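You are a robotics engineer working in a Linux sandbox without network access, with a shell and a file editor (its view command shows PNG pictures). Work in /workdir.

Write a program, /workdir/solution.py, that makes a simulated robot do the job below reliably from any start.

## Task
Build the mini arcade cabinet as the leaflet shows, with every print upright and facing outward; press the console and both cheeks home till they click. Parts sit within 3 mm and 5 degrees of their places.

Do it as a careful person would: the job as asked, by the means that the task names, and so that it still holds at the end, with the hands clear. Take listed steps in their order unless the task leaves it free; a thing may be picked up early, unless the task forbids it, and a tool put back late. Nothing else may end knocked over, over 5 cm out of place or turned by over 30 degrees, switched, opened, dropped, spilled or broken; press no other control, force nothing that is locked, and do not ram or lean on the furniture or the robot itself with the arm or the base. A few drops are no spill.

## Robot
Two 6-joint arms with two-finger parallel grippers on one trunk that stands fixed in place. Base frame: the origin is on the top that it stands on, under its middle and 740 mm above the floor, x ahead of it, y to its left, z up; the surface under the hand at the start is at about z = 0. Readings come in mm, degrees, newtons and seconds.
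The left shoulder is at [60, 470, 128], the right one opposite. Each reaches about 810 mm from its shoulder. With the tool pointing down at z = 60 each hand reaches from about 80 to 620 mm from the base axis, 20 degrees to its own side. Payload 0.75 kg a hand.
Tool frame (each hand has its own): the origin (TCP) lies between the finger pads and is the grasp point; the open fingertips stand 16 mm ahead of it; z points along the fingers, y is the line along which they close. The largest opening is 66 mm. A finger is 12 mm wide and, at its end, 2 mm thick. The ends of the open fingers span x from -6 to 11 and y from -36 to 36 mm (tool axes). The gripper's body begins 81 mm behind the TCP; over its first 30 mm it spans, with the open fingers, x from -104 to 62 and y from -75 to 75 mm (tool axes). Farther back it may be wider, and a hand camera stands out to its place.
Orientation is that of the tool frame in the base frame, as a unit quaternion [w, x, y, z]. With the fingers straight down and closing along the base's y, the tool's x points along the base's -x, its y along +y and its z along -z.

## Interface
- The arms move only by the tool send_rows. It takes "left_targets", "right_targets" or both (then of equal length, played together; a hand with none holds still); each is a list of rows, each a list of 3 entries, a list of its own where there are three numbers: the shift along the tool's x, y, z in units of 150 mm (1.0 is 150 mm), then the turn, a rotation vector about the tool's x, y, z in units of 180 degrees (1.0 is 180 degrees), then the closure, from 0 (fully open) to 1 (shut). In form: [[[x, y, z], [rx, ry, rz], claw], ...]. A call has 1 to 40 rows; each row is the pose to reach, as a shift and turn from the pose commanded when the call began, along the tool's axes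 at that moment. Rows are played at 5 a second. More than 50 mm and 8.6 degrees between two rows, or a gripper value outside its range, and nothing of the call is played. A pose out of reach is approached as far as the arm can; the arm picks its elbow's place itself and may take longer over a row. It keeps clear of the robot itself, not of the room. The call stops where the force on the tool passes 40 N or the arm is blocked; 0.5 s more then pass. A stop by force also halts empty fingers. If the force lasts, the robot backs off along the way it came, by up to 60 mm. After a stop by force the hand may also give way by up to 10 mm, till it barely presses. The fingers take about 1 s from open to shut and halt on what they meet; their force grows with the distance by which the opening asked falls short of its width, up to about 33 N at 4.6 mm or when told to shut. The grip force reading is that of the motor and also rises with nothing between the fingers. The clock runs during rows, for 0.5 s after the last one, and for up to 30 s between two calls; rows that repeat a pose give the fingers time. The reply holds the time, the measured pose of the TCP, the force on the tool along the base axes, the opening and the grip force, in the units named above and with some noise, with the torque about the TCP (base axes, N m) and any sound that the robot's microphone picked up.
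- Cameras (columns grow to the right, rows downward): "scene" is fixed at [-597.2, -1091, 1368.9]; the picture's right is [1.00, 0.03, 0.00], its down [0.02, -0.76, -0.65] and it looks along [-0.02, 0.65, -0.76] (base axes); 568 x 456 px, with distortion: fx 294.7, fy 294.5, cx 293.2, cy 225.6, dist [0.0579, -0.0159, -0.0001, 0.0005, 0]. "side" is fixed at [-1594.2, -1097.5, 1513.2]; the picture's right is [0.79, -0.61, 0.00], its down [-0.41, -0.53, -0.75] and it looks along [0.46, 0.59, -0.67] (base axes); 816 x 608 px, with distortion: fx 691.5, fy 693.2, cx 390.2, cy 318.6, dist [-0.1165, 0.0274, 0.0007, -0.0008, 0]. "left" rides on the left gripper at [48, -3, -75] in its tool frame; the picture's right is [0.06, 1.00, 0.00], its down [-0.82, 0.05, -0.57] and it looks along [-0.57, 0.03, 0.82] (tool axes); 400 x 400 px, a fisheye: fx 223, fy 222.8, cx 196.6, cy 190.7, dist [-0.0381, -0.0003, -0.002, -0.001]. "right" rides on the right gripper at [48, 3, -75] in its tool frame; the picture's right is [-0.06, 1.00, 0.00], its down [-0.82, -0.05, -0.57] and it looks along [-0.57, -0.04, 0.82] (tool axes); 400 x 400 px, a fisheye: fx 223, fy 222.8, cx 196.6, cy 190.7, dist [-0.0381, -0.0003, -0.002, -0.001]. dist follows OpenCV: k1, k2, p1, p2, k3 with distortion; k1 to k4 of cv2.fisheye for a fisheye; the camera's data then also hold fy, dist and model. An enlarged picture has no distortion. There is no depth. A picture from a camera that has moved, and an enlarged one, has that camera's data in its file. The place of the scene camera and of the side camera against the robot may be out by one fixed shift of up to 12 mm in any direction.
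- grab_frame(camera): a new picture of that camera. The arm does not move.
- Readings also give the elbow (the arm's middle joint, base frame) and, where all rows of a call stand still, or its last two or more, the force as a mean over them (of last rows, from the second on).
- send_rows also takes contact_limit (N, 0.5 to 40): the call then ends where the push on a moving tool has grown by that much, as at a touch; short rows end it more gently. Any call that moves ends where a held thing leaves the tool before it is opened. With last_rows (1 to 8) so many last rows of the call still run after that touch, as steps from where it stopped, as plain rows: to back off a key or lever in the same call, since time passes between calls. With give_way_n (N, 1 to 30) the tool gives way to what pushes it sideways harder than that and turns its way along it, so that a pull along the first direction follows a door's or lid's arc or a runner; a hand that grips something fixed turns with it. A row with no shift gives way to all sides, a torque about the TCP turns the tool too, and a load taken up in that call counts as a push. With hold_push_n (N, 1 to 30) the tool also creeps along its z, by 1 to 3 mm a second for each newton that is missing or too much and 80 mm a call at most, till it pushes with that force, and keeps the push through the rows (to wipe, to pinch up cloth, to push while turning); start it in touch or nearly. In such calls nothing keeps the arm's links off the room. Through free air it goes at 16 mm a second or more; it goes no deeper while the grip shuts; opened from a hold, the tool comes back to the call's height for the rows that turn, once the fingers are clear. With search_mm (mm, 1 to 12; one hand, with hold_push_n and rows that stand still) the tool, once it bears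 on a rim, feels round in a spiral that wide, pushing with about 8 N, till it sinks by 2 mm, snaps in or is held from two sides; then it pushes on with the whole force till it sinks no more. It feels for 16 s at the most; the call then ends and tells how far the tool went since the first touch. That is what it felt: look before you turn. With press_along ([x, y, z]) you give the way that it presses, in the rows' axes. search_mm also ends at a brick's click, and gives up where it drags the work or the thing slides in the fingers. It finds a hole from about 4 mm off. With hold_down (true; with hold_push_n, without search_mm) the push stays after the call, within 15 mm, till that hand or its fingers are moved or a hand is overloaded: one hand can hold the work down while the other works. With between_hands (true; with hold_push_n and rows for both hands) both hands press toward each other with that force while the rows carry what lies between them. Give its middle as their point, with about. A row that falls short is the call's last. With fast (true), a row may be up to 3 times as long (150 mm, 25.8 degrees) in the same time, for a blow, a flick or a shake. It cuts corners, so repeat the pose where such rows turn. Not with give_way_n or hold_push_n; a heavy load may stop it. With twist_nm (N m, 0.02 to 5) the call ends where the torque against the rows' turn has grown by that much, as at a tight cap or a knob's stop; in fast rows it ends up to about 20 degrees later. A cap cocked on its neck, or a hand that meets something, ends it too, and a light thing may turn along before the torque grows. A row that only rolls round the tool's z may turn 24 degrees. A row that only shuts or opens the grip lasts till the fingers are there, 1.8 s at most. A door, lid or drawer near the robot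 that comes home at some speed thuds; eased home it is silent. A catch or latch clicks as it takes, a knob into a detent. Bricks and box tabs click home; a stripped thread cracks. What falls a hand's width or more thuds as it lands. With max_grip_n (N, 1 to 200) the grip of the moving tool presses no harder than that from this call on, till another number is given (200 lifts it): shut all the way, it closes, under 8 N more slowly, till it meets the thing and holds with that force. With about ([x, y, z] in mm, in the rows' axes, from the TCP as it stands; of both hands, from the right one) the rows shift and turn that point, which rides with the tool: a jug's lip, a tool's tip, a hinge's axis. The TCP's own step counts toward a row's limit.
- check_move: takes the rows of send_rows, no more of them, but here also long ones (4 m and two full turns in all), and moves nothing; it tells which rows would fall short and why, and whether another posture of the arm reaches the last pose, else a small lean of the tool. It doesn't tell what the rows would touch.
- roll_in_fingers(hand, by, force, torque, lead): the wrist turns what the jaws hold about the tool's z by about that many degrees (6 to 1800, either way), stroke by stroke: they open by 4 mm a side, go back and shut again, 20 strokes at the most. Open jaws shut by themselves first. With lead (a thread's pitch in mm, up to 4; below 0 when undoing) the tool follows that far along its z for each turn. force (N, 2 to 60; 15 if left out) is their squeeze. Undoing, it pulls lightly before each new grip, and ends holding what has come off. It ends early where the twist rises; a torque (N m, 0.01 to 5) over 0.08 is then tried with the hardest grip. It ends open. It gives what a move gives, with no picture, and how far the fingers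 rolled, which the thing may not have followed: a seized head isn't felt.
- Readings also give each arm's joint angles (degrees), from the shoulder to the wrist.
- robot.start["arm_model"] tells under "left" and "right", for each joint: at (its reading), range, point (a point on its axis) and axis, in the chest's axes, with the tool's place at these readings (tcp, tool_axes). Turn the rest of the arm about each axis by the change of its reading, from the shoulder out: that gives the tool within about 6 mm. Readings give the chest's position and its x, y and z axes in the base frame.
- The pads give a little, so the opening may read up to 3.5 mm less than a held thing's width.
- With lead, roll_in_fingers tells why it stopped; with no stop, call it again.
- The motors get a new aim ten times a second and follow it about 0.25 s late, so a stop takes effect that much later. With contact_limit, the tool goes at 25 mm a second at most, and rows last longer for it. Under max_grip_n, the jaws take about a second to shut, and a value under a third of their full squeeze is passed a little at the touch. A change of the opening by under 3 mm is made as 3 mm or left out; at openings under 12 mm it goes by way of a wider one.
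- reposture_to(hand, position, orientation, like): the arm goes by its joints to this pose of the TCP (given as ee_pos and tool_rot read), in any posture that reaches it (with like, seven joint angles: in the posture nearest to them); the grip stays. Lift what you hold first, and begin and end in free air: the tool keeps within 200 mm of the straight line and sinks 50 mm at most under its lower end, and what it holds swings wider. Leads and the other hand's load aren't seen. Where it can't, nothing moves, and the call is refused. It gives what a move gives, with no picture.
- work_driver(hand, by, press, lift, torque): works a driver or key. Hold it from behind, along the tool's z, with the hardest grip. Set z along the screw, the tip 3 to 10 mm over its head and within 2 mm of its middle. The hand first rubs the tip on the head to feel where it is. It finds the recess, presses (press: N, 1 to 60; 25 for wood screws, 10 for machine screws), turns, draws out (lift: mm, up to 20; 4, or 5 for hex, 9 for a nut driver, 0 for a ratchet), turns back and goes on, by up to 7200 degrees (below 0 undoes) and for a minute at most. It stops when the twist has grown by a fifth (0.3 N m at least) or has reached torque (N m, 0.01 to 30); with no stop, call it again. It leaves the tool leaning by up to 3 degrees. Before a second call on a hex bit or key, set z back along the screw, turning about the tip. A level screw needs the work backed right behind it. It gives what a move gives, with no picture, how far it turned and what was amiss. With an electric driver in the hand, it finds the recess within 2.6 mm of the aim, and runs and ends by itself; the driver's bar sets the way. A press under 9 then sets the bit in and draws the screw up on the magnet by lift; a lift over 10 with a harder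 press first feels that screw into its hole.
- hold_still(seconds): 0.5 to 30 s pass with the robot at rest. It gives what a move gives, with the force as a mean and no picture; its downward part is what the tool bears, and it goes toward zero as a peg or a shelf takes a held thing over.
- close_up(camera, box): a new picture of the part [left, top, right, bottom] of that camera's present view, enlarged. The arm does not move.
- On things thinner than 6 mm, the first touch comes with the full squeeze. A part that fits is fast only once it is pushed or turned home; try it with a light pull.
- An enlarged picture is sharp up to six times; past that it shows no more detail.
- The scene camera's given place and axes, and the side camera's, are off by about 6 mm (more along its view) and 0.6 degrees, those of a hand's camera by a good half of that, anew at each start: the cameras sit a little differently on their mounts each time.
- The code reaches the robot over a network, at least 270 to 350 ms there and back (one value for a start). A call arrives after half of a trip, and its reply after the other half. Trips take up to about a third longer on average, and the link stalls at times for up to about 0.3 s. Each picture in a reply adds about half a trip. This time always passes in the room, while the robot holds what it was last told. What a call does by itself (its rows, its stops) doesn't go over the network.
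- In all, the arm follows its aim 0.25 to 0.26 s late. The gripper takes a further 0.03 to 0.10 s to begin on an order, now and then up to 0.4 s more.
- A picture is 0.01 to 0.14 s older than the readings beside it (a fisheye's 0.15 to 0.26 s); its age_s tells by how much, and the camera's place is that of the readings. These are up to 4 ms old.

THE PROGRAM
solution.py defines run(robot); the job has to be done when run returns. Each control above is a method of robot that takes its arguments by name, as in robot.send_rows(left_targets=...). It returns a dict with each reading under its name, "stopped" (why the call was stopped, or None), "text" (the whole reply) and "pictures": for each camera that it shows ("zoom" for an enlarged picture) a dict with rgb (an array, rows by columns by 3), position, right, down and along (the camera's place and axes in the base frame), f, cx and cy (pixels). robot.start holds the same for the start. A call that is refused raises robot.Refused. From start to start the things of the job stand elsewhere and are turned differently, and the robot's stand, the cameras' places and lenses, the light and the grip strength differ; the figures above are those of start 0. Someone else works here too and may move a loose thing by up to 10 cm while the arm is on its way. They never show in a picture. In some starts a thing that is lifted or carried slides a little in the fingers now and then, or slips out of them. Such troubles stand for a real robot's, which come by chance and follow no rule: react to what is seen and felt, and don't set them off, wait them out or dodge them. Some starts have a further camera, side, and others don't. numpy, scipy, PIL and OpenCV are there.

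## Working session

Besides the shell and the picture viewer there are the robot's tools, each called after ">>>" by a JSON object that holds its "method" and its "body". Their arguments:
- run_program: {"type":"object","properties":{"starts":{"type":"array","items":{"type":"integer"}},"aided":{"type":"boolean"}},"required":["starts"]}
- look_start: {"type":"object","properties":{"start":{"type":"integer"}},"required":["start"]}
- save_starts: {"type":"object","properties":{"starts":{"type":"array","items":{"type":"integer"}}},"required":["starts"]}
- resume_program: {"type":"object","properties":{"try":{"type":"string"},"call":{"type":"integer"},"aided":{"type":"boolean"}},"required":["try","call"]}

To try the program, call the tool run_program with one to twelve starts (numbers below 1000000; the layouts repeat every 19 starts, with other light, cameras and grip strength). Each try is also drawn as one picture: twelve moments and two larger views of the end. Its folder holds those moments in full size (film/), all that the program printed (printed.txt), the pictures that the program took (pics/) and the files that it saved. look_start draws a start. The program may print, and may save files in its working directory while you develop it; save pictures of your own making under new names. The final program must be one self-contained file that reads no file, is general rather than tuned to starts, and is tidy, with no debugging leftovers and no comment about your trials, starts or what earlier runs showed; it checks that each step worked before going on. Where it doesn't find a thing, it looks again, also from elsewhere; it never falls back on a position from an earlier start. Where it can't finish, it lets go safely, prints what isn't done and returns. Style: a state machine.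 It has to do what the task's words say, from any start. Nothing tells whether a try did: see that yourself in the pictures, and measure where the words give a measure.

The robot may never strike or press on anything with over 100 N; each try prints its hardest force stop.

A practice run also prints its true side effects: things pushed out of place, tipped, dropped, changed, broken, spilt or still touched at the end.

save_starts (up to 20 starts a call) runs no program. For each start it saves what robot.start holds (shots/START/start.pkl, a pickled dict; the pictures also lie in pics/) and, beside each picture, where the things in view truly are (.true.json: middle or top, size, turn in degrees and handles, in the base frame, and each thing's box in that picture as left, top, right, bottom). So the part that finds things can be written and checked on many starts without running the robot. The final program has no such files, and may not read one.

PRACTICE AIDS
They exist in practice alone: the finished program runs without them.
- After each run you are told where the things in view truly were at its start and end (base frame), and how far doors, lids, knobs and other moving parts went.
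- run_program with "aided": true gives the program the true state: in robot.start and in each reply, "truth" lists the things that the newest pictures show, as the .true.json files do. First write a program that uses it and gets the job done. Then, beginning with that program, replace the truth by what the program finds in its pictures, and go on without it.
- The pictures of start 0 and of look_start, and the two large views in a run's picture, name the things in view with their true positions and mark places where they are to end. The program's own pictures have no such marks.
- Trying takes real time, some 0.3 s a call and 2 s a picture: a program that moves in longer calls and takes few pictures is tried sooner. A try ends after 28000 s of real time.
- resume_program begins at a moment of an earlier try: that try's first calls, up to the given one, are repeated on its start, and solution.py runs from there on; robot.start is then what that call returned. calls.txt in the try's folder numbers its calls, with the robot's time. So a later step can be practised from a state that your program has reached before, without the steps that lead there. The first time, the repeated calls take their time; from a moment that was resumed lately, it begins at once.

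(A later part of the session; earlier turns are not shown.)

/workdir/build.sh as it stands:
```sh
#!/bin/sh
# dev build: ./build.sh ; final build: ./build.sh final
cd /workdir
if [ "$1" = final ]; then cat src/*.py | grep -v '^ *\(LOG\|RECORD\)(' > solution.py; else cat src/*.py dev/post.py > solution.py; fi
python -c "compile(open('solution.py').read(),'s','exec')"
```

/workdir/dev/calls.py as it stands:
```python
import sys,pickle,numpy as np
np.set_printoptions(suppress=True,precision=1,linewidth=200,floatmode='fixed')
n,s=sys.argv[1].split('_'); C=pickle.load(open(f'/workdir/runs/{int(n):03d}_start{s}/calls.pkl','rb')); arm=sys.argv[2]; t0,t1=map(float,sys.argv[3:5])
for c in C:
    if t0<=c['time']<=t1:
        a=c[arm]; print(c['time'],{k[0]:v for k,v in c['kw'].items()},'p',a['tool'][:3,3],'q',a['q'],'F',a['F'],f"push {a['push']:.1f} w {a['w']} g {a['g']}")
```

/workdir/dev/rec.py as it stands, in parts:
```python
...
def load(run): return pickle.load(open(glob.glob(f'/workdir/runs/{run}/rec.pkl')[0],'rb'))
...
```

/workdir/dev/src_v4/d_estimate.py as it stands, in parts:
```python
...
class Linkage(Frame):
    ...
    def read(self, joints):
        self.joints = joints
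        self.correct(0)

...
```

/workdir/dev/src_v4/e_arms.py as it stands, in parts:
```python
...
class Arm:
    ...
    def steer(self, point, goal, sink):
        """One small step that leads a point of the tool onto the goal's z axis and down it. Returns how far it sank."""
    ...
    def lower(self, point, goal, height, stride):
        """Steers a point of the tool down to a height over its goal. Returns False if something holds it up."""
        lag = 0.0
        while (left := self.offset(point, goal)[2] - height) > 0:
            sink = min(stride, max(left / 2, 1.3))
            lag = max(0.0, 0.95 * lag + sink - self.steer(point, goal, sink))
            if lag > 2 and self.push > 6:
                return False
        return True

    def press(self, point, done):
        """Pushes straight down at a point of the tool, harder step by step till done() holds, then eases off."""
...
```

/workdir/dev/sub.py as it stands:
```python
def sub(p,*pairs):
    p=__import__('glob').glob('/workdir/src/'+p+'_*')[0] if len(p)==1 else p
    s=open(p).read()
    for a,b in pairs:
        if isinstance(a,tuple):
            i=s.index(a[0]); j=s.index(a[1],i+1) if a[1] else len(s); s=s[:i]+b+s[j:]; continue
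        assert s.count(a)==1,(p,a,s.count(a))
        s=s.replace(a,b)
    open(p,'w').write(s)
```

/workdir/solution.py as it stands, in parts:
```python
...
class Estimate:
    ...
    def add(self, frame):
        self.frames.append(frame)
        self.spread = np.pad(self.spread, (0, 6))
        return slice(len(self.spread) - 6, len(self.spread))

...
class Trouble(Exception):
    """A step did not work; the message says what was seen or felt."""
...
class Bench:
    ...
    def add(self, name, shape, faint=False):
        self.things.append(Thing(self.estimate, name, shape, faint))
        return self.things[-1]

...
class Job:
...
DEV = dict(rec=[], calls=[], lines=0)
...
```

```bash
cd /workdir && awk '/STATE carry_over 2/{c++} c>=1{print} /STATE seat 2/{exit}' runs/018_start59/log.txt | cut -c1-130 | awk '!/steer/ || ++n%3==0' | head -70; echo; awk '/STATE carry_over 1/{c++} c>=1{print} /STATE release 1/{exit}' runs/018_start66/log.txt | cut -c1-130 | awk '!/steer/ || ++n%2==0' | head -50
```

```text
STATE carry_over 2 260.2
  view left 0 22 1.2 27 300 56.6 33.3
  pic 40 l plinth18:0.76(0.9,0.3)
  way right 2 [12.0 12.0] [ 80.3  51.0  41.7   0.6  88.7 -21.5]
STATE align 2 273.1
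  pic 41 r plinth18:0.85(1.0,0.3)
  pic 42 l plinth18:0.76(0.3,0.2) console:0.91(0.4,0.8)
  off [-2.2  0.8 41.4  0.3 -0.1  0.0] [ 0.6 -0.1  0.4 -0.2 -0.4 -0.3]
   settle [ -0.3  -2.3 -21.4] [-0.0  0.4 -0.1] [ 0.1 -1.4  0.2 -0.0 -0.4  0.3]
   settle [0.3 1.5 4.7] [0.5 0.2 0.3] [ 0.1 -1.7 -0.2 -0.1 -0.2 -0.0]
   settle [ 0.3  1.5 -3.3] [0.5 0.2 0.3] [ 0.1 -1.7 -0.2 -0.1 -0.2 -0.0]
   settle [-0.1 -0.3  0.5] [-0.1  0.4 -0.1] [ 0.0 -1.6 -0.3  0.0 -0.1 -0.2]
  pic 43 l plinth18:0.74(0.5,0.1) console:0.89(2.2,2.2)
  off [-1.2 -1.2 10.7  0.6  0.3 -2.1] [-0.3 -0.9 -0.3 -0.1 -0.0 -2.3]
  pic 44 r plinth18:0.89(0.2,0.1) console:0.64(3.0,1.9)
   ignored ['console']
  off [-1.1 -1.1 10.8  0.6  0.3 -2.1] [-0.4 -0.9 -0.3 -0.1 -0.1 -2.3]
STATE enter 2 280.2
   steer [-0.5 -0.9  9.0  0.5  0.4 -0.9] [1.2 6.6 0.9] 1.1 1.3
   steer [ 0.8  0.4  3.7  0.5  0.4 -0.7] [ 1.7 10.3  0.8] 1.4 1.3
   steer [-0.1  0.7  2.7  0.7  0.7 -0.7] [0.4 7.6 1.4] 1.9 1.3
   steer [-0.7 -0.5 -0.1  0.6  0.8 -0.4] [1.0 7.2 0.8] 1.2 1.3
   steer [-0.2 -0.4 -2.0  0.6  0.8 -0.4] [0.8 3.9 2.0] 2.3 1.3
   steer [-0.7 -1.1 -2.5  0.7  0.8 -0.4] [-0.5 -0.4  1.2] 1.0 1.3
   steer [-2.1 -1.7 -3.6  0.6  1.0 -0.6] [ 0.1 13.0  8.0] 8.9 0.1
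   steer [ 1.5 -1.8 -3.0  0.5  0.7  0.1] [-4.3 -9.4  1.9] 1.3 0.1
   steer [-0.6 -3.5 -3.4  0.2  0.4  0.0] [ -5.4 -14.2   3.9] 2.2 0.1
   steer [-0.9  0.6 -3.3  0.1  0.3 -0.1] [ -6.5 -11.1   4.7] 3.3 0.1
   steer [-3.5 -1.5 -3.3  0.2  0.8 -0.1] [-2.4 13.2 10.4] 11.2 0.1
   steer [ 3.2 -1.2 -2.9 -0.1  0.4  0.7] [ -6.5 -10.4   3.2] 2.3 0.1
   steer [ 0.2 -0.7 -3.4 -0.4 -0.3  0.5] [ -7.9 -16.2   6.5] 4.3 0.1
  pic 45 l plinth18:0.74(1.6,0.7) console:0.72(1.4,2.9)
  off [-0.1 -1.2 -2.5 -0.8 -0.5  1.4] [ 0.1 -1.0  0.6 -0.5 -0.3 -1.0]
TROUBLE the console has not entered its seat
STATE recover 2 323.1
STATE carry_over 2 326.8
  view left 45 58 1.6 27 120 58.1 2.7
  way left 5 [12.0 12.0] [-39.4  17.6  85.2 -40.4  87.5 -46.1]
  pic 46 l plinth18:0.70(0.5,0.3)
STATE align 2 335.8
  pic 47 r plinth18:0.83(0.7,0.2)
  pic 48 l plinth18:0.73(0.6,0.1) console:0.68(1.4,0.9)
  off [-0.5 -0.9 38.7  0.8  0.3  0.6] [ 1.0 -0.3 -0.0  0.4 -0.2 -0.6]
   settle [  1.0  -0.3 -18.7] [-0.5  0.7 -0.6] [ 0.0 -1.8 -0.4 -0.1  0.1  0.3]
   settle [-0.5 -0.4 -6.3] [-0.6  0.3  0.3] [ 0.0 -1.0 -0.6  0.0  0.1 -0.1]
   settle [-0.5  0.3 -0.2] [-0.1  0.2 -0.2] [ 0.0 -0.8 -1.0 -0.0  0.3  0.0]
   settle [-0.5  0.3 -8.2] [-0.1  0.2 -0.2] [ 0.0 -0.8 -1.0 -0.0  0.3  0.0]
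   settle [-0.9 -0.9 -0.8] [ 0.2  0.1 -0.2] [ 0.1 -1.3  0.0 -0.1 -0.4  0.0]
  pic 49 l plinth18:0.68(0.3,0.1) console:0.56(0.4,0.4)
  off [-1.1  1.2 13.0  0.0 -0.2  0.4] [ 0.7 -0.2  0.1  0.4 -0.2 -0.3]
  pic 50 r plinth18:0.92(0.5,0.1) console:0.66(3.2,1.5)
   ignored ['console']
  off [-1.1  1.1 12.3  0.1 -0.2  0.4] [ 1.0 -0.1 -0.1  0.5 -0.2 -0.3]
STATE enter 2 344.6
   steer [-0.3  0.4  8.7  0.0 -0.4  0.4] [0.5 6.6 1.9] 2.1 1.3
   steer [ 1.6 -0.3  3.1 -0.1 -0.6  0.4] [ -2.3 -11.4  -1.2] -2.6 1.3
   steer [-0.3 -0.2 -1.2 -0.1 -0.6  0.4] [-1.5 -9.9 -0.6] -2.3 1.3
   steer [-1.0 -0.5 -7.7 -0.2 -0.5  0.4] [ 2.7 10.7  0.7] 1.8 0.1
  pic 51 l plinth18:0.68(0.6,0.2) console:0.67(1.3,0.3)
  off [ 0.2 -0.2 -7.8 -0.2 -0.4  0.3] [ 1.0  0.2 -0.2  0.4 -0.1 -0.3]
STATE seat 2 356.9

STATE carry_over 1 183.1
  view left 60 33 1.2 27 150 17.8 2.0
  way left 8 [12.0 12.0] [-32.9  37.2  89.6 -60.7  77.7   3.5]
  pic 27 l plinth17:0.74(2.0,0.8)
  way right 26 [12.0 12.0] [  72.7   41.8   59.4   -1.1   77.9 -116.9]
STATE align 1 195.9
  pic 28 r plinth17:0.88(0.7,0.3)
  pic 29 l plinth17:0.73(0.6,0.4) battery:0.65(2.4,0.8)
  off [-0.7 -1.5 39.0  0.0  0.1  0.0] [ 0.4 -0.7  1.2 -0.2  0.1  0.0]
   settle [  1.6  -0.3 -19.0] [-0.2  0.0 -0.0] [-0.2 -0.8 -0.6 -0.1  0.2 -0.4]
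   settle [-1.0  0.2 -0.6] [-0.0  0.3 -0.1] [-0.2 -0.8 -0.5  0.2  0.2 -0.2]
   settle [-1.0  0.2 -8.6] [-0.0  0.3 -0.1] [-0.2 -0.8 -0.5  0.2  0.2 -0.2]
   settle [-0.8  0.3 -0.0] [ 0.1  0.0 -0.1] [-0.0 -0.9 -0.3  0.0 -0.0 -0.1]
  pic 30 l plinth17:0.70(1.2,0.3) battery:0.62(2.2,1.2)
  off [ 1.1  0.4 10.8 -1.2 -0.3  0.2] [ 0.8 -1.1 -0.0 -1.4 -0.1  0.2]
  pic 31 r plinth17:0.79(0.5,0.2) battery:0.78(1.0,0.3)
  off [ 0.7  0.9 10.4 -1.1 -0.2  0.2] [ 0.2 -0.5  0.3 -1.2 -0.0  0.0]
STATE enter 1 202.9
   steer [-0.5  0.1  8.7 -1.0 -0.2  0.2] [0.8 0.7 3.5] 3.3 1.3
   steer [ 0.2 -1.2  4.3 -0.8 -0.4  0.2] [0.4 1.8 1.2] 1.0 1.3
   steer [-0.0 -0.5  2.2 -0.8 -0.4  0.1] [-1.0 -2.4  1.6] 0.9 1.3
   steer [-0.0 -0.3 -2.0 -0.8 -0.7  0.1] [-1.9 -5.3  0.7] -0.5 1.3
   steer [-0.1  0.2 -2.9 -0.8 -0.6 -0.1] [0.3 0.1 2.7] 2.2 1.3
   steer [-0.1 -0.0 -3.9 -0.8 -0.6 -0.1] [-0.6 -1.6  4.2] 3.4 1.3
   steer [-0.3  0.0 -6.7 -0.8 -0.6 -0.1] [-1.5 -1.6  6.9] 6.1 1.3
   steer [-1.7  0.1 -6.9 -0.0 -0.1 -0.0] [2.0 4.6 9.7] 10.3 0.1
   steer [ 1.1 -0.1 -6.9  0.1 -0.0  0.1] [1.3 7.2 7.6] 8.6 0.1
   steer [ 1.0 -0.0 -6.9  0.2  0.0  0.1] [-0.3  0.8  6.4] 6.5 0.1
   steer [-0.2 -2.1 -6.9  0.2 -0.1  0.1] [-4.6 -8.0  3.7] 2.9 0.1
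   steer [-0.3  2.0 -7.0  0.1 -0.1  0.2] [-2.5 -6.7  3.5] 2.9 0.1
   steer [-0.3  2.0 -7.1  0.1 -0.1  0.1] [-0.6  3.9  9.0] 9.3 0.1
   steer [-2.6 -0.1 -6.7  0.4  0.1  0.3] [ 2.2 11.1  8.7] 10.2 0.1
   steer [ 3.3 -0.4 -6.7  0.4  0.4  0.4] [-0.7  2.0  5.0] 5.5 0.1
   steer [ 3.2 -0.4 -6.8  0.1 -0.1  0.3] [-3.1 -7.4  4.5] 3.9 0.1
   steer [ 0.2 -0.1 -6.7 -0.1 -0.2  0.4] [-3.3 -7.8  3.7] 2.8 0.1
  pic 32 l plinth17:0.70(1.1,0.3) battery:0.49(0.7,1.0)
  off [ 0.2  0.1 -6.7  0.6 -0.2  0.4] [ 0.2 -0.0  0.1 -0.5 -0.0  0.1]
STATE seat 1 238.2
   steer [-0.1  0.1  0.4  0.5 -0.1  0.4] [-2.2 -6.0  6.6] 5.4 1.5
STATE release 1 240.8
```

```bash
cd /workdir && python - <<'E'
exec(open('/workdir/dev/sub.py').read())
sub('e',('''            sink = min(stride, max(left / 2, 1.3))
            lag = max(0.0, 0.95 * lag + sink - self.steer(point, goal, sink))
            if lag > 2 and self.push > 6:
                return False
''','''            if lag > 2 and self.push > 6:
                return False
            sink = min(stride, max(left / 2, 1.3))
            lag = max(0.0, 0.95 * lag + sink - self.steer(point, goal, sink))
'''))
E
awk '/STATE lift 1/{c++} c>=1{print} /STATE carry_over 1/{exit}' runs/018_start69/log.txt | grep -v steer | cut -c1-130; grep -h "pic.* tray:" runs/01[78]_*/log.txt | awk '{print $4}' | sed 's/tray://' | tr '\n' ' ' | cut -c1-2500
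```

```text
STATE lift 1 215.1
  pic 30 r tray:0.70(4.0,0.6)
  pic 31 r tray:0.32(7.7,0.3)
  pin [ 163.6 -213.0    4.6] [-85.1 133.3 -36.1] [-80.5  59.0  54.1 -11.2  20.1 -21.6]
pinned 9.3
   pull [ 151.1 -314.9   14.5] -1.2 [ 165.1 -207.0   22.4] 9.4
   pull [ 149.2 -318.0   19.5] -4.3 [ 165.1 -207.0   22.3] 11.2
   pull [ 149.1 -318.9   25.5] -3.9 [ 165.1 -207.1   22.3] 10.3
   pull [ 149.1 -319.0   33.2] -3.3 [ 165.1 -207.1   22.3] 9.9
   pull [ 149.3 -318.6   40.1] -4.8 [ 165.1 -207.1   22.3] 10.0
   pull [ 149.4 -319.0   46.5] -5.0 [ 165.1 -207.1   22.3] 9.0
   pull [ 149.4 -318.8   54.4] -3.8 [ 165.0 -207.1   22.3] 10.2
  way left 38 [10.3 12.0] [-28.6  -0.1  82.9  -0.5  96.9   2.8]
STATE carry_over 1 261.1
0.40(12.6,0.8) 0.58(20.5,1.3) 0.74(4.0,0.6) 0.62(5.3,0.3) 0.75(4.2,0.4) 0.75(3.9,0.2) 0.67(6.3,1.0) 0.74(3.7,0.5) 0.72(2.5,0.3) 0.93(1.4,2.0) 0.72(0.2,0.2) 0.76(4.7,0.3) 0.76(3.9,0.2) 0.85(2.8,0.3) 0.87(1.7,0.5) 0.77(2.0,0.4) 0.82(0.6,0.4) 0.77(0.5,0.7) 0.90(4.1,179.9) 0.76(3.4,0.3) 0.76(2.0,0.3) 0.84(1.8,1.0) 0.86(3.9,0.1) 0.82(6.0,179.8) 0.71(1.6,1.0) 0.64(3.9,1.4) 0.78(4.6,3.5) 0.84(4.0,0.6) 0.70(4.6,3.7) 0.77(2.1,0.5) 0.76(2.3,0.2) 0.67(3.9,0.4) 0.80(3.9,0.3) 0.50(13.2,4.5) 0.71(3.3,0.8) 0.71(0.6,0.5) 0.77(1.2,1.0) 0.78(4.2,0.3) 0.65(4.5,0.5) 0.78(5.3,0.8) 0.79(1.7,0.4) 0.73(1.1,0.4) 0.80(0.9,0.0) 0.81(1.4,1.1) 0.80(4.0,0.6) 0.71(6.7,1.2) 0.73(3.3,0.9) 0.75(2.9,0.5) 0.79(1.1,0.1) 0.71(3.7,0.3) 0.72(3.7,0.4) 0.79(1.4,0.4) 0.67(5.5,1.4) 0.75(2.4,0.7) 0.77(2.4,0.4) 0.83(3.3,1.2) 0.83(0.6,0.7) 0.78(1.5,1.1) 0.79(0.7,0.7) 0.82(3.7,0.4) 0.82(3.2,0.6) 0.77(0.8,0.5) 0.87(0.8,0.2) 0.84(3.6,1.7) 0.84(0.6,1.0) 0.83(2.2,1.0) 0.75(2.8,0.7) 0.74(4.3,1.8) 0.84(2.9,0.8) 0.73(4.9,0.5) 0.79(1.2,0.6) 0.81(0.2,0.4) 0.74(0.4,0.2) 0.84(3.7,0.1) 0.95(2.7,1.5) 0.76(1.4,0.8) 0.85(0.9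,0.5) 0.97(2.8,1.5) 0.78(1.9,0.6) 0.79(1.2,0.6) 0.92(2.6,0.7) 0.58(13.2,5.5) 0.77(2.7,2.3) 0.78(2.4,1.3) 0.79(4.4,0.3) 0.78(3.9,0.6) 0.77(2.0,1.8) 0.79(1.7,1.0) 0.61(13.8,0.6) 0.77(6.1,1.5) 0.66(2.5,0.7) 0.89(2.7,1.1) 0.74(1.1,0.4) 0.73(2.9,179.7) 0.82(3.4,0.6) 0.81(0.7,0.5) 0.77(7.2,3.6) 0.78(4.0,0.7) 0.85(2.2,2.3) 0.78(1.1,0.6) 0.86(3.2,0.3) 0.82(3.3,0.5) 0.83(4.2,0.6) 0.71(6.2,0.5) 0.88(4.2,0.1) 0.68(5.4,1.1) 0.75(2.5,1.1) 0.74(1.8,0.2) 0.82(4.0,0.4) 0.75(4.1,0.2) 0.74(3.7,0.9) 0.81(3.0,0.4) 0.80(5.1,179.6) 0.83(6.7,0.8) 0.82(0.6,0.4) 0.75(1.6,0.2) 0.80(4.1,0.3) 0.82(0.4,0.3) 0.72(2.2,0.6) 0.28(0.0,0.0) 0.76(4.0,2.5) 0.81(0.7,0.4) 0.71(4.8,0.5) 0.81(0.9,0.4) 0.71(0.4,0.9) 0.59(5.2,1.3) 0.76(4.1,1.1) 0.73(2.5,0.1) 0.73(4.3,0.3) 0.78(4.1,0.3) 0.97(3.7,0.8) 0.80(1.9,0.5) 0.87(2.6,0.5) 0.85(4.6,0.5) 0.91(4.2,0.1) 0.83(1.4,179.8) 0.70(4.0,0.6) 0.32(7.7,0.3) 0.78(3.1,0.4) 0.88(4.0,0.2) 
```

```bash
cd /workdir && python dev/rec.py 4 300 18_69 30 31 18_65 $(awk '/STATE lift 1/{c++} c>=1&&/pic/{print $2} /STATE carry_over 1/{exit}' runs/018_start65/log.txt)
```

```text
(no output)
```

View /workdir/v/a.png

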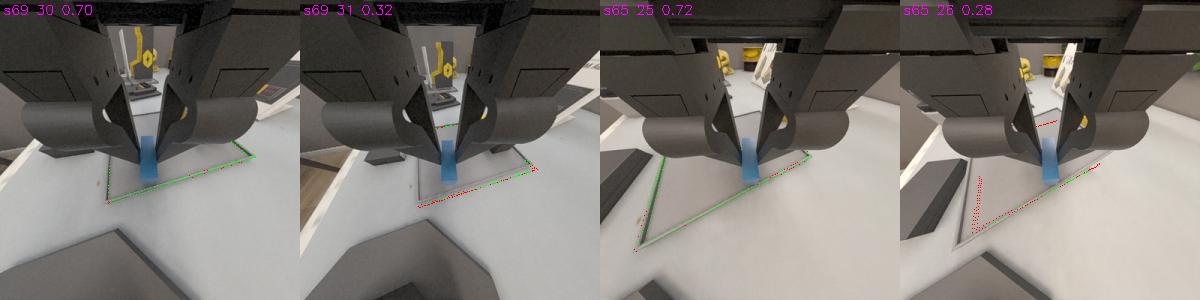

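```bash
cd /workdir && ./build.sh && cat >> solution.py <<'E'
_align = Job.align
def align(self):
    seen = DEV.setdefault("forced", set())
    if not self.putting_back and self.done in (1, 3, 5, 6) and self.done not in seen:
        seen.add(self.done); self.misses = 3
        raise Trouble("forced put-back")
    if self.done == 7: self.setbacks = max(self.setbacks, 10); raise Trouble("forced give-up")
    return _align(self)
Job.align = align
E
```

```text
(no output)
```

>>> {"method": "run_program", "body": {"starts": [62,64]}}

```text
start 62: the program ran to its end; ended at 1207 s after 855 calls; force stops 0; side effects: none; picture: runs/019_start62/film.png
truly, at the start (base frame, mm): cabinet plinth middle [236.0, 5.0, 15.0], turned 18.0 degrees; battery pack middle [204.0, -260.0, 22.0], turned -90.0 degrees; service panel middle [172.0, 200.0, 74.0], turned -90.0 degrees; screen panel middle [128.0, 200.0, 49.0], turned -90.0 degrees; marquee roof middle [134.0, -260.0, 17.0], turned -90.0 degrees; control console middle [272.0, -260.0, 37.0], turned -90.0 degrees; yellow side cheek middle [243.0, 240.0, 80.0], turned -90.0 degrees; black side cheek middle [243.0, 160.0, 80.0], turned -90.0 degrees; panel rack middle [200.0, 200.0, 10.0], turned -90.0 degrees; mini cabinet leaflet middle [537.0, -47.0, 133.0], turned -82.0 degrees; cabinet parts tray middle [200.0, -260.0, 6.0], turned -90.0 degrees; yellow t-shirt middle [349.0, 467.0, 32.0], its own corners (two of the hem, then the upper outer ends) [[344.0, 546.0, 1.0], [353.0, 474.0, 1.0], [251.0, 418.0, 1.0], [426.0, 522.0, 1.0]], the middle of its top edge [327.0, 383.0, 5.0], 20% lying open
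truly, at the end (base frame, mm): cabinet plinth middle [190.0, 3.0, 15.0], turned -77.0 degrees; battery pack middle [214.0, 9.0, 37.0], turned -77.0 degrees; service panel middle [229.0, 12.0, 89.0], turned -77.0 degrees; screen panel middle [199.0, 5.0, 114.0], turned -77.0 degrees; marquee roof middle [134.0, -262.0, 17.0], turned -91.0 degrees; control console middle [171.0, -2.0, 52.0], turned -77.0 degrees; yellow side cheek middle [178.0, 44.0, 85.0], turned -77.0 degrees; black side cheek middle [198.0, -39.0, 85.0], turned -77.0 degrees; yellow t-shirt middle [349.0, 467.0, 32.0], its own corners (two of the hem, then the upper outer ends) [[344.0, 546.0, 1.0], [353.0, 474.0, 1.0], [251.0, 418.0, 1.0], [426.0, 522.0, 1.0]], the middle of its top edge [327.0, 383.0, 5.0], 20% lying open; cabinet parts tray middle [199.0, -263.0, 6.0], turned -90.0 degrees; panel rack middle [192.0, 214.0, 10.0], turned -89.0 degrees; yellow filament spool middle [630.0, 501.0, 90.0], turned -105.0 degrees; mini cabinet leaflet middle [537.0, -47.0, 133.0], turned -82.0 degrees; black filament spool middle [630.0, 505.0, 30.0], turned -65.0 degrees
In the state 'grasp': the fingers met something on their way round the battery
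In the state 'align': forced put-back
In the state 'align': forced put-back
In the state 'align': forced put-back
In the state 'align': forced put-back
In the state 'enter': the screen panel has not entered its seat
In the state 'align': forced give-up
Not done: roof

start 64: the program ran to its end; ended at 1239 s after 825 calls; force stops 0; side effects: none; picture: runs/019_start64/film.png
truly, at the start (base frame, mm): cabinet plinth middle [242.0, -30.0, 15.0], turned -98.0 degrees; battery pack middle [240.0, -301.0, 22.0], turned -38.0 degrees; service panel middle [158.0, 207.0, 74.0], turned -103.0 degrees; screen panel middle [115.0, 217.0, 49.0], turned -103.0 degrees; marquee roof middle [120.0, -258.0, 17.0], turned -97.0 degrees; control console middle [352.0, -205.0, 32.0], turned 84.0 degrees; yellow side cheek middle [236.0, 229.0, 80.0], turned -103.0 degrees; black side cheek middle [217.0, 152.0, 80.0], turned -103.0 degrees; panel rack middle [185.0, 201.0, 10.0], turned -103.0 degrees; mini cabinet leaflet middle [537.0, -72.0, 133.0], turned -99.0 degrees; cabinet parts tray middle [185.0, -267.0, 6.0], turned -97.0 degrees; yellow t-shirt middle [349.0, 467.0, 32.0], its own corners (two of the hem, then the upper outer ends) [[344.0, 546.0, 1.0], [353.0, 474.0, 1.0], [251.0, 418.0, 1.0], [426.0, 522.0, 1.0]], the middle of its top edge [327.0, 383.0, 5.0], 20% lying open
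truly, at the end (base frame, mm): cabinet plinth middle [193.0, 3.0, 15.0], turned -77.0 degrees; battery pack middle [216.0, 8.0, 37.0], turned 103.0 degrees; service panel middle [231.0, 13.0, 89.0], turned -77.0 degrees; screen panel middle [201.0, 5.0, 114.0], turned -76.0 degrees; marquee roof middle [120.0, -258.0, 17.0], turned -98.0 degrees; control console middle [173.0, -2.0, 52.0], turned -76.0 degrees; yellow side cheek middle [181.0, 44.0, 85.0], turned -76.0 degrees; black side cheek middle [201.0, -40.0, 85.0], turned -76.0 degrees; yellow t-shirt middle [349.0, 467.0, 32.0], its own corners (two of the hem, then the upper outer ends) [[344.0, 546.0, 1.0], [353.0, 474.0, 1.0], [251.0, 418.0, 1.0], [426.0, 522.0, 1.0]], the middle of its top edge [327.0, 383.0, 5.0], 20% lying open; cabinet parts tray middle [185.0, -267.0, 6.0], turned -97.0 degrees; panel rack middle [184.0, 207.0, 10.0], turned -102.0 degrees; mini cabinet leaflet middle [537.0, -72.0, 133.0], turned -99.0 degrees; yellow filament spool middle [630.0, 501.0, 90.0], turned -105.0 degrees; black filament spool middle [630.0, 505.0, 30.0], turned -65.0 degrees
In the state 'align': forced put-back
In the state 'align': forced put-back
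In the state 'align': forced put-back
In the state 'align': forced put-back
In the state 'align': forced give-up
Not done: roof
```

```bash
cd /workdir; grep -n -B14 "^TROUBLE the fingers" runs/019_start62/log.txt | cut -c1-130; grep -n -B48 "^TROUBLE the screen" runs/019_start62/log.txt | cut -c1-130 | awk '!/steer/ || ++n%3==0'
```

```text
91-STATE find 1 134.2
92-  view right 300 72 1.0 27 0 11.2 8.9
93-  pic 21 r console:0.69(1.5,0.6) roof:0.98(2.3,1.1)
94-  view right 315 33 1.0 27 300 12.9 3.6
95-  identify battery ['0.95/0.85', '0.96/0.85']
96-  pic 22 r battery:0.96(2.2,3.0)
97-  option ('right', 16, 0.0, 15, [13.0, 21.0, 16.0])
98-STATE grasp 1 144.7
99-  way right 2 [12.0 12.0] [ 54.6  -2.0 119.6  -0.8  63.3 142.6]
100-  pic 23 r battery:0.74(2.0,1.1)
101-  pic 24 r battery:0.66(1.3,0.6)
102-   settle [-0.3  0.8 -1.9] [ 0.2 -0.5  0.1] [ 0.4 -0.4 -0.1 -0.2 -0.4  0.4]
103-   steer [-0.6  0.2 27.5 -0.4 -0.1 -0.1] [0.8 0.3 3.8] 3.0 5.0
104-   steer [-0.3  0.2 26.2 -0.1 -0.0 -0.5] [-1.6 -4.0 21.6] 20.3 5.0
105:TROUBLE the fingers met something on their way round the battery
751-  pic 112 r plinth64:0.89(0.4,0.1)
752-  way left 10 [12.0 12.0] [-72.5  37.7  32.2  -2.6 105.0   1.1]
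753-STATE align 6 934.6
754-TROUBLE forced put-back
755-STATE recover 6 934.6
756-STATE put_back 6 935.6
757-STATE carry_over 6 935.6
758-  view right 315 33 1.6 27 30 130.9 90.6
759-  way right 84 [12.0 12.0] [51.9 68.2 26.3 59.6 89.7 24.4]
760-  pic 113 r rack:0.83(2.7,0.7)
761-  way left 18 [12.0 12.0] [-75.4  -5.5 116.3  -3.6  64.2  10.8]
762-STATE align 6 950.3
763-  pic 114 l rack:0.75(1.7,0.5)
764-  pic 115 r rack:0.86(1.8,0.1) screen:0.86(3.9,1.8)
765-  off [ 2.3  0.3 44.2  0.2 -1.3  1.9] [-1.8 -0.4  1.2  0.3 -1.0  1.7]
766-   settle [ -0.4   2.2 -24.2] [ 1.3  0.2 -1.9] [-0.2 -0.6 -0.0  0.1 -0.3 -0.1]
767-   settle [1.1 0.2 1.8] [0.2 0.3 0.1] [ 0.2 -0.6 -0.4 -0.1  0.1  0.4]
768-   settle [ 1.1  0.1 -6.2] [0.2 0.3 0.1] [ 0.2 -0.6 -0.4 -0.1  0.1  0.4]
769-   settle [ 0.0  0.7 -0.7] [ 0.1  0.1 -0.2] [ 0.4 -0.5 -0.3 -0.3 -0.1  0.6]
770-  pic 116 r rack:0.80(0.8,0.1) screen:0.91(2.0,0.8)
771-  off [ 0.2 -0.5 11.7  0.3 -0.2 -0.2] [-2.3 -0.7  0.2  0.5 -1.1  1.4]
772-  pic 117 l rack:0.70(1.0,0.3) screen:0.54(1.1,1.5)
773-  off [-0.2 -0.5 11.4 -0.2 -0.0 -0.3] [-2.9 -0.8  0.8 -0.3 -1.0  1.2]
774-STATE enter 6 957.5
777-   steer [-0.6 -0.1  7.5 -0.3  0.1 -0.5] [ 0.3 -1.7  2.6] 2.0 1.3
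780-   steer [ 0.6  0.4  4.4 -0.4 -0.1 -0.4] [ 1.3 -1.2  2.7] 2.3 1.3
783-   steer [ 0.8  0.4  4.1 -0.5 -0.5 -0.5] [ 1.2 -3.7 13.0] 12.1 0.1
786-   steer [ 2.1 -0.5  4.0 -0.3 -1.0 -0.5] [ 2.6 -7.4 12.0] 11.6 0.1
789-   steer [-2.9 -2.8  2.1 -0.5 -0.5 -0.2] [-2.6  1.0  9.2] 10.6 0.1
792-   steer [-3.3  0.6 -1.0 -0.8  0.5  0.1] [-3.8 12.2 15.1] 12.8 1.3
795-   steer [ 0.5  0.5 -2.2 -0.9  0.5  0.0] [-3.4 14.4 20.3] 17.4 1.3
796-  pic 118 r rack:0.76(0.7,0.1) screen:0.86(12.3,9.1)
797-   surprise screen panel [12.4 -1.4  2.4 -1.6 -8.9 -0.8]
798-  off [12.9 -0.8 -0.1 -2.5 -8.5 -0.6] [ 9.5 -1.9  3.1 -1.8 -9.9  0.4]
799:TROUBLE the screen panel has not entered its seat
```

```bash
cd /workdir && python dev/calls.py 19_62 right 144 175; python - <<'E'
import pickle,numpy as np
np.set_printoptions(precision=2,suppress=True)
for c in pickle.load(open('/workdir/runs/019_start62/calls.pkl','rb')):
    if 150<c['time']<158: print(c['time'],c['right']['F'],c['right']['T'],c['right']['cmd']-c['right']['q'])
E
sed -n 105,116p runs/019_start62/log.txt | cut -c1-120; awk '/STATE grasp 1/{c++} c>=1{print} /STATE lift 1/{exit}' runs/018_start62/log.txt | cut -c1-120
```

```text
144.7 {'r': 13} p [ 277.8 -300.4  114.5] q [  12.0   18.9  107.0   35.8   91.4 -112.4] F [1.4 0.4 2.7] push 2.1 w 66.1 g 0.0
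152.5 {'r': 32} p [ 206.0 -262.1   96.1] q [ 54.3  -2.4 120.0  -0.4  63.3 141.9] F [ 1.6  3.8 -0.7] push -0.6 w 66.1 g 0.1
154.6 {'r': 4} p [ 206.9 -260.7   69.0] q [ 54.5   1.0 122.5  -0.6  57.5 142.6] F [0.9 1.2 2.8] push 2.3 w 30.1 g 0.1
156.1 {'r': 1} p [ 206.6 -259.4   63.3] q [ 54.7   1.9 122.9  -0.7  56.1 142.9] F [0.8 0.3 3.8] push 3.0 w 30.1 g 0.1
157.1 {'r': 1} p [ 206.5 -259.8   62.0] q [ 54.8   1.8 123.3  -0.9  55.6 143.4] F [-1.6 -4.0 21.6] push 20.3 w 29.3 g 0.1
159.5 {'r': 8} p [ 205.2 -259.8  109.9] q [ 55.1  -3.4 117.8  -1.0  66.4 143.6] F [ 0.1  0.2 -4.9] push -4.0 w 30.1 g 0.0
161.3 {'r': 2} p [ 205.6 -259.6  111.3] q [ 55.1  -3.5 117.7  -1.0  66.6 143.5] F [ 0.0  1.1 -4.2] push -3.7 w 66.1 g 0.2
164.7 {'r': 12} p [ 272.6 -340.8  251.4] q [ 13.7  -4.7  94.9  21.1 101.6  40.4] F [ 0.7  0.9 -4.4] push -4.1 w 66.1 g 0.0
167.2 {'r': 4} p [ 339.6 -329.6  245.7] q [12.5  2.8 88.1 21.1 93.2 36.4] F [-6.2 -0.9 -3.3] push -1.8 w 66.1 g 0.2
170.3 {'s': 0.5} p [ 340.1 -329.3  246.4] q [12.6  2.7 88.0 21.0 93.2 36.5] F [-5.4 -0.6 -2.3] push -1.1 w 66.1 g 0.1
152.5 [ 1.6  3.8 -0.7] [-0.06  0.1   0.02] [ -42.51   21.08  -12.55   36.61   27.89 -254.65]
154.6 [0.9 1.2 2.8] [-0.19  0.09  0.  ] [-0.   -4.28 -2.52  0.03  5.62 -0.21]
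156.1 [0.8 0.3 3.8] [-0.18  0.16  0.01] [ 0.26 -0.71 -0.28 -0.15  0.9   0.29]
157.1 [-1.6 -4.  21.6] [-0.13 -0.08 -0.1 ] [ 0.27 -0.02 -0.14  0.02  0.27 -0.12]
TROUBLE the fingers met something on their way round the battery
STATE recover 1 157.1
STATE find 1 161.3
  view right 300 72 1.0 27 60 19.1 8.9
  pic 25 r console:0.07(0.2,0.1) roof:0.89(0.8,1.0)
  view right 270 72 1.0 27 30 3.5 1.3
  recognise console [(1.15, 242, -229), (1.06, 242, -229), (0.64, 220, -205)]
  identify console ['0.77/0.68', '0.23/-0.02', '0.77/0.69', '0.23/-0.04']
  pic 26 r console:0.77(1.8,179.9)
found console [ 243.5 -229.2    6.5] -85.0
  view right 315 33 1.0 27 330 11.5 2.8
  identify battery ['0.94/0.74', '0.94/0.74']
STATE grasp 1 140.9
  way right 0 [12.0 12.0] [ 55.5  -0.9 118.4  -0.9  63.5 -36.6]
  pic 23 r battery:0.81(1.4,1.7)
  pic 24 r battery:0.83(1.7,2.5)
   settle [ 0.3  0.5 -2.8] [ 0.0  1.8 -0.4] [ 0.2 -0.5 -0.1  0.0 -0.4  0.2]
   settle [1.3 0.9 2.3] [ 0.0  0.1 -0.0] [ 0.0 -0.7 -0.4  0.0 -0.2 -0.0]
   steer [ 2.0 -1.2 26.2 -0.3 -0.4 -0.0] [-1.5 -1.3  2.1] 0.7 5.0
   steer [ 2.6 -1.9 23.1 -0.6 -0.6 -0.0] [0.4 0.5 4.9] 4.2 5.0
   steer [ 0.7 -0.9 17.3 -0.6 -0.6 -0.0] [1.0 0.5 4.0] 3.4 5.0
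   steer [-0.0 -1.3 11.9 -0.6 -0.6  0.0] [0.2 1.2 4.0] 3.5 5.0
   steer [-1.4 -0.5  7.3 -0.6 -0.6 -0.1] [0.7 1.2 3.3] 2.9 5.0
   steer [-0.6 -1.3  3.9 -0.6 -0.6 -0.2] [0.8 1.0 4.1] 3.5 3.2
   steer [ 0.3  0.3  2.6 -0.6 -0.6 -0.2] [0.9 1.1 3.9] 3.5 1.5
   steer [ 0.1  0.1  0.7 -0.4 -0.4 -0.2] [0.8 1.0 3.0] 2.6 1.3
gripped battery 14.9 33.1 [ 0.1  0.1  0.3 -0.5  1.0 -0.2]
STATE lift 1 158.2
```

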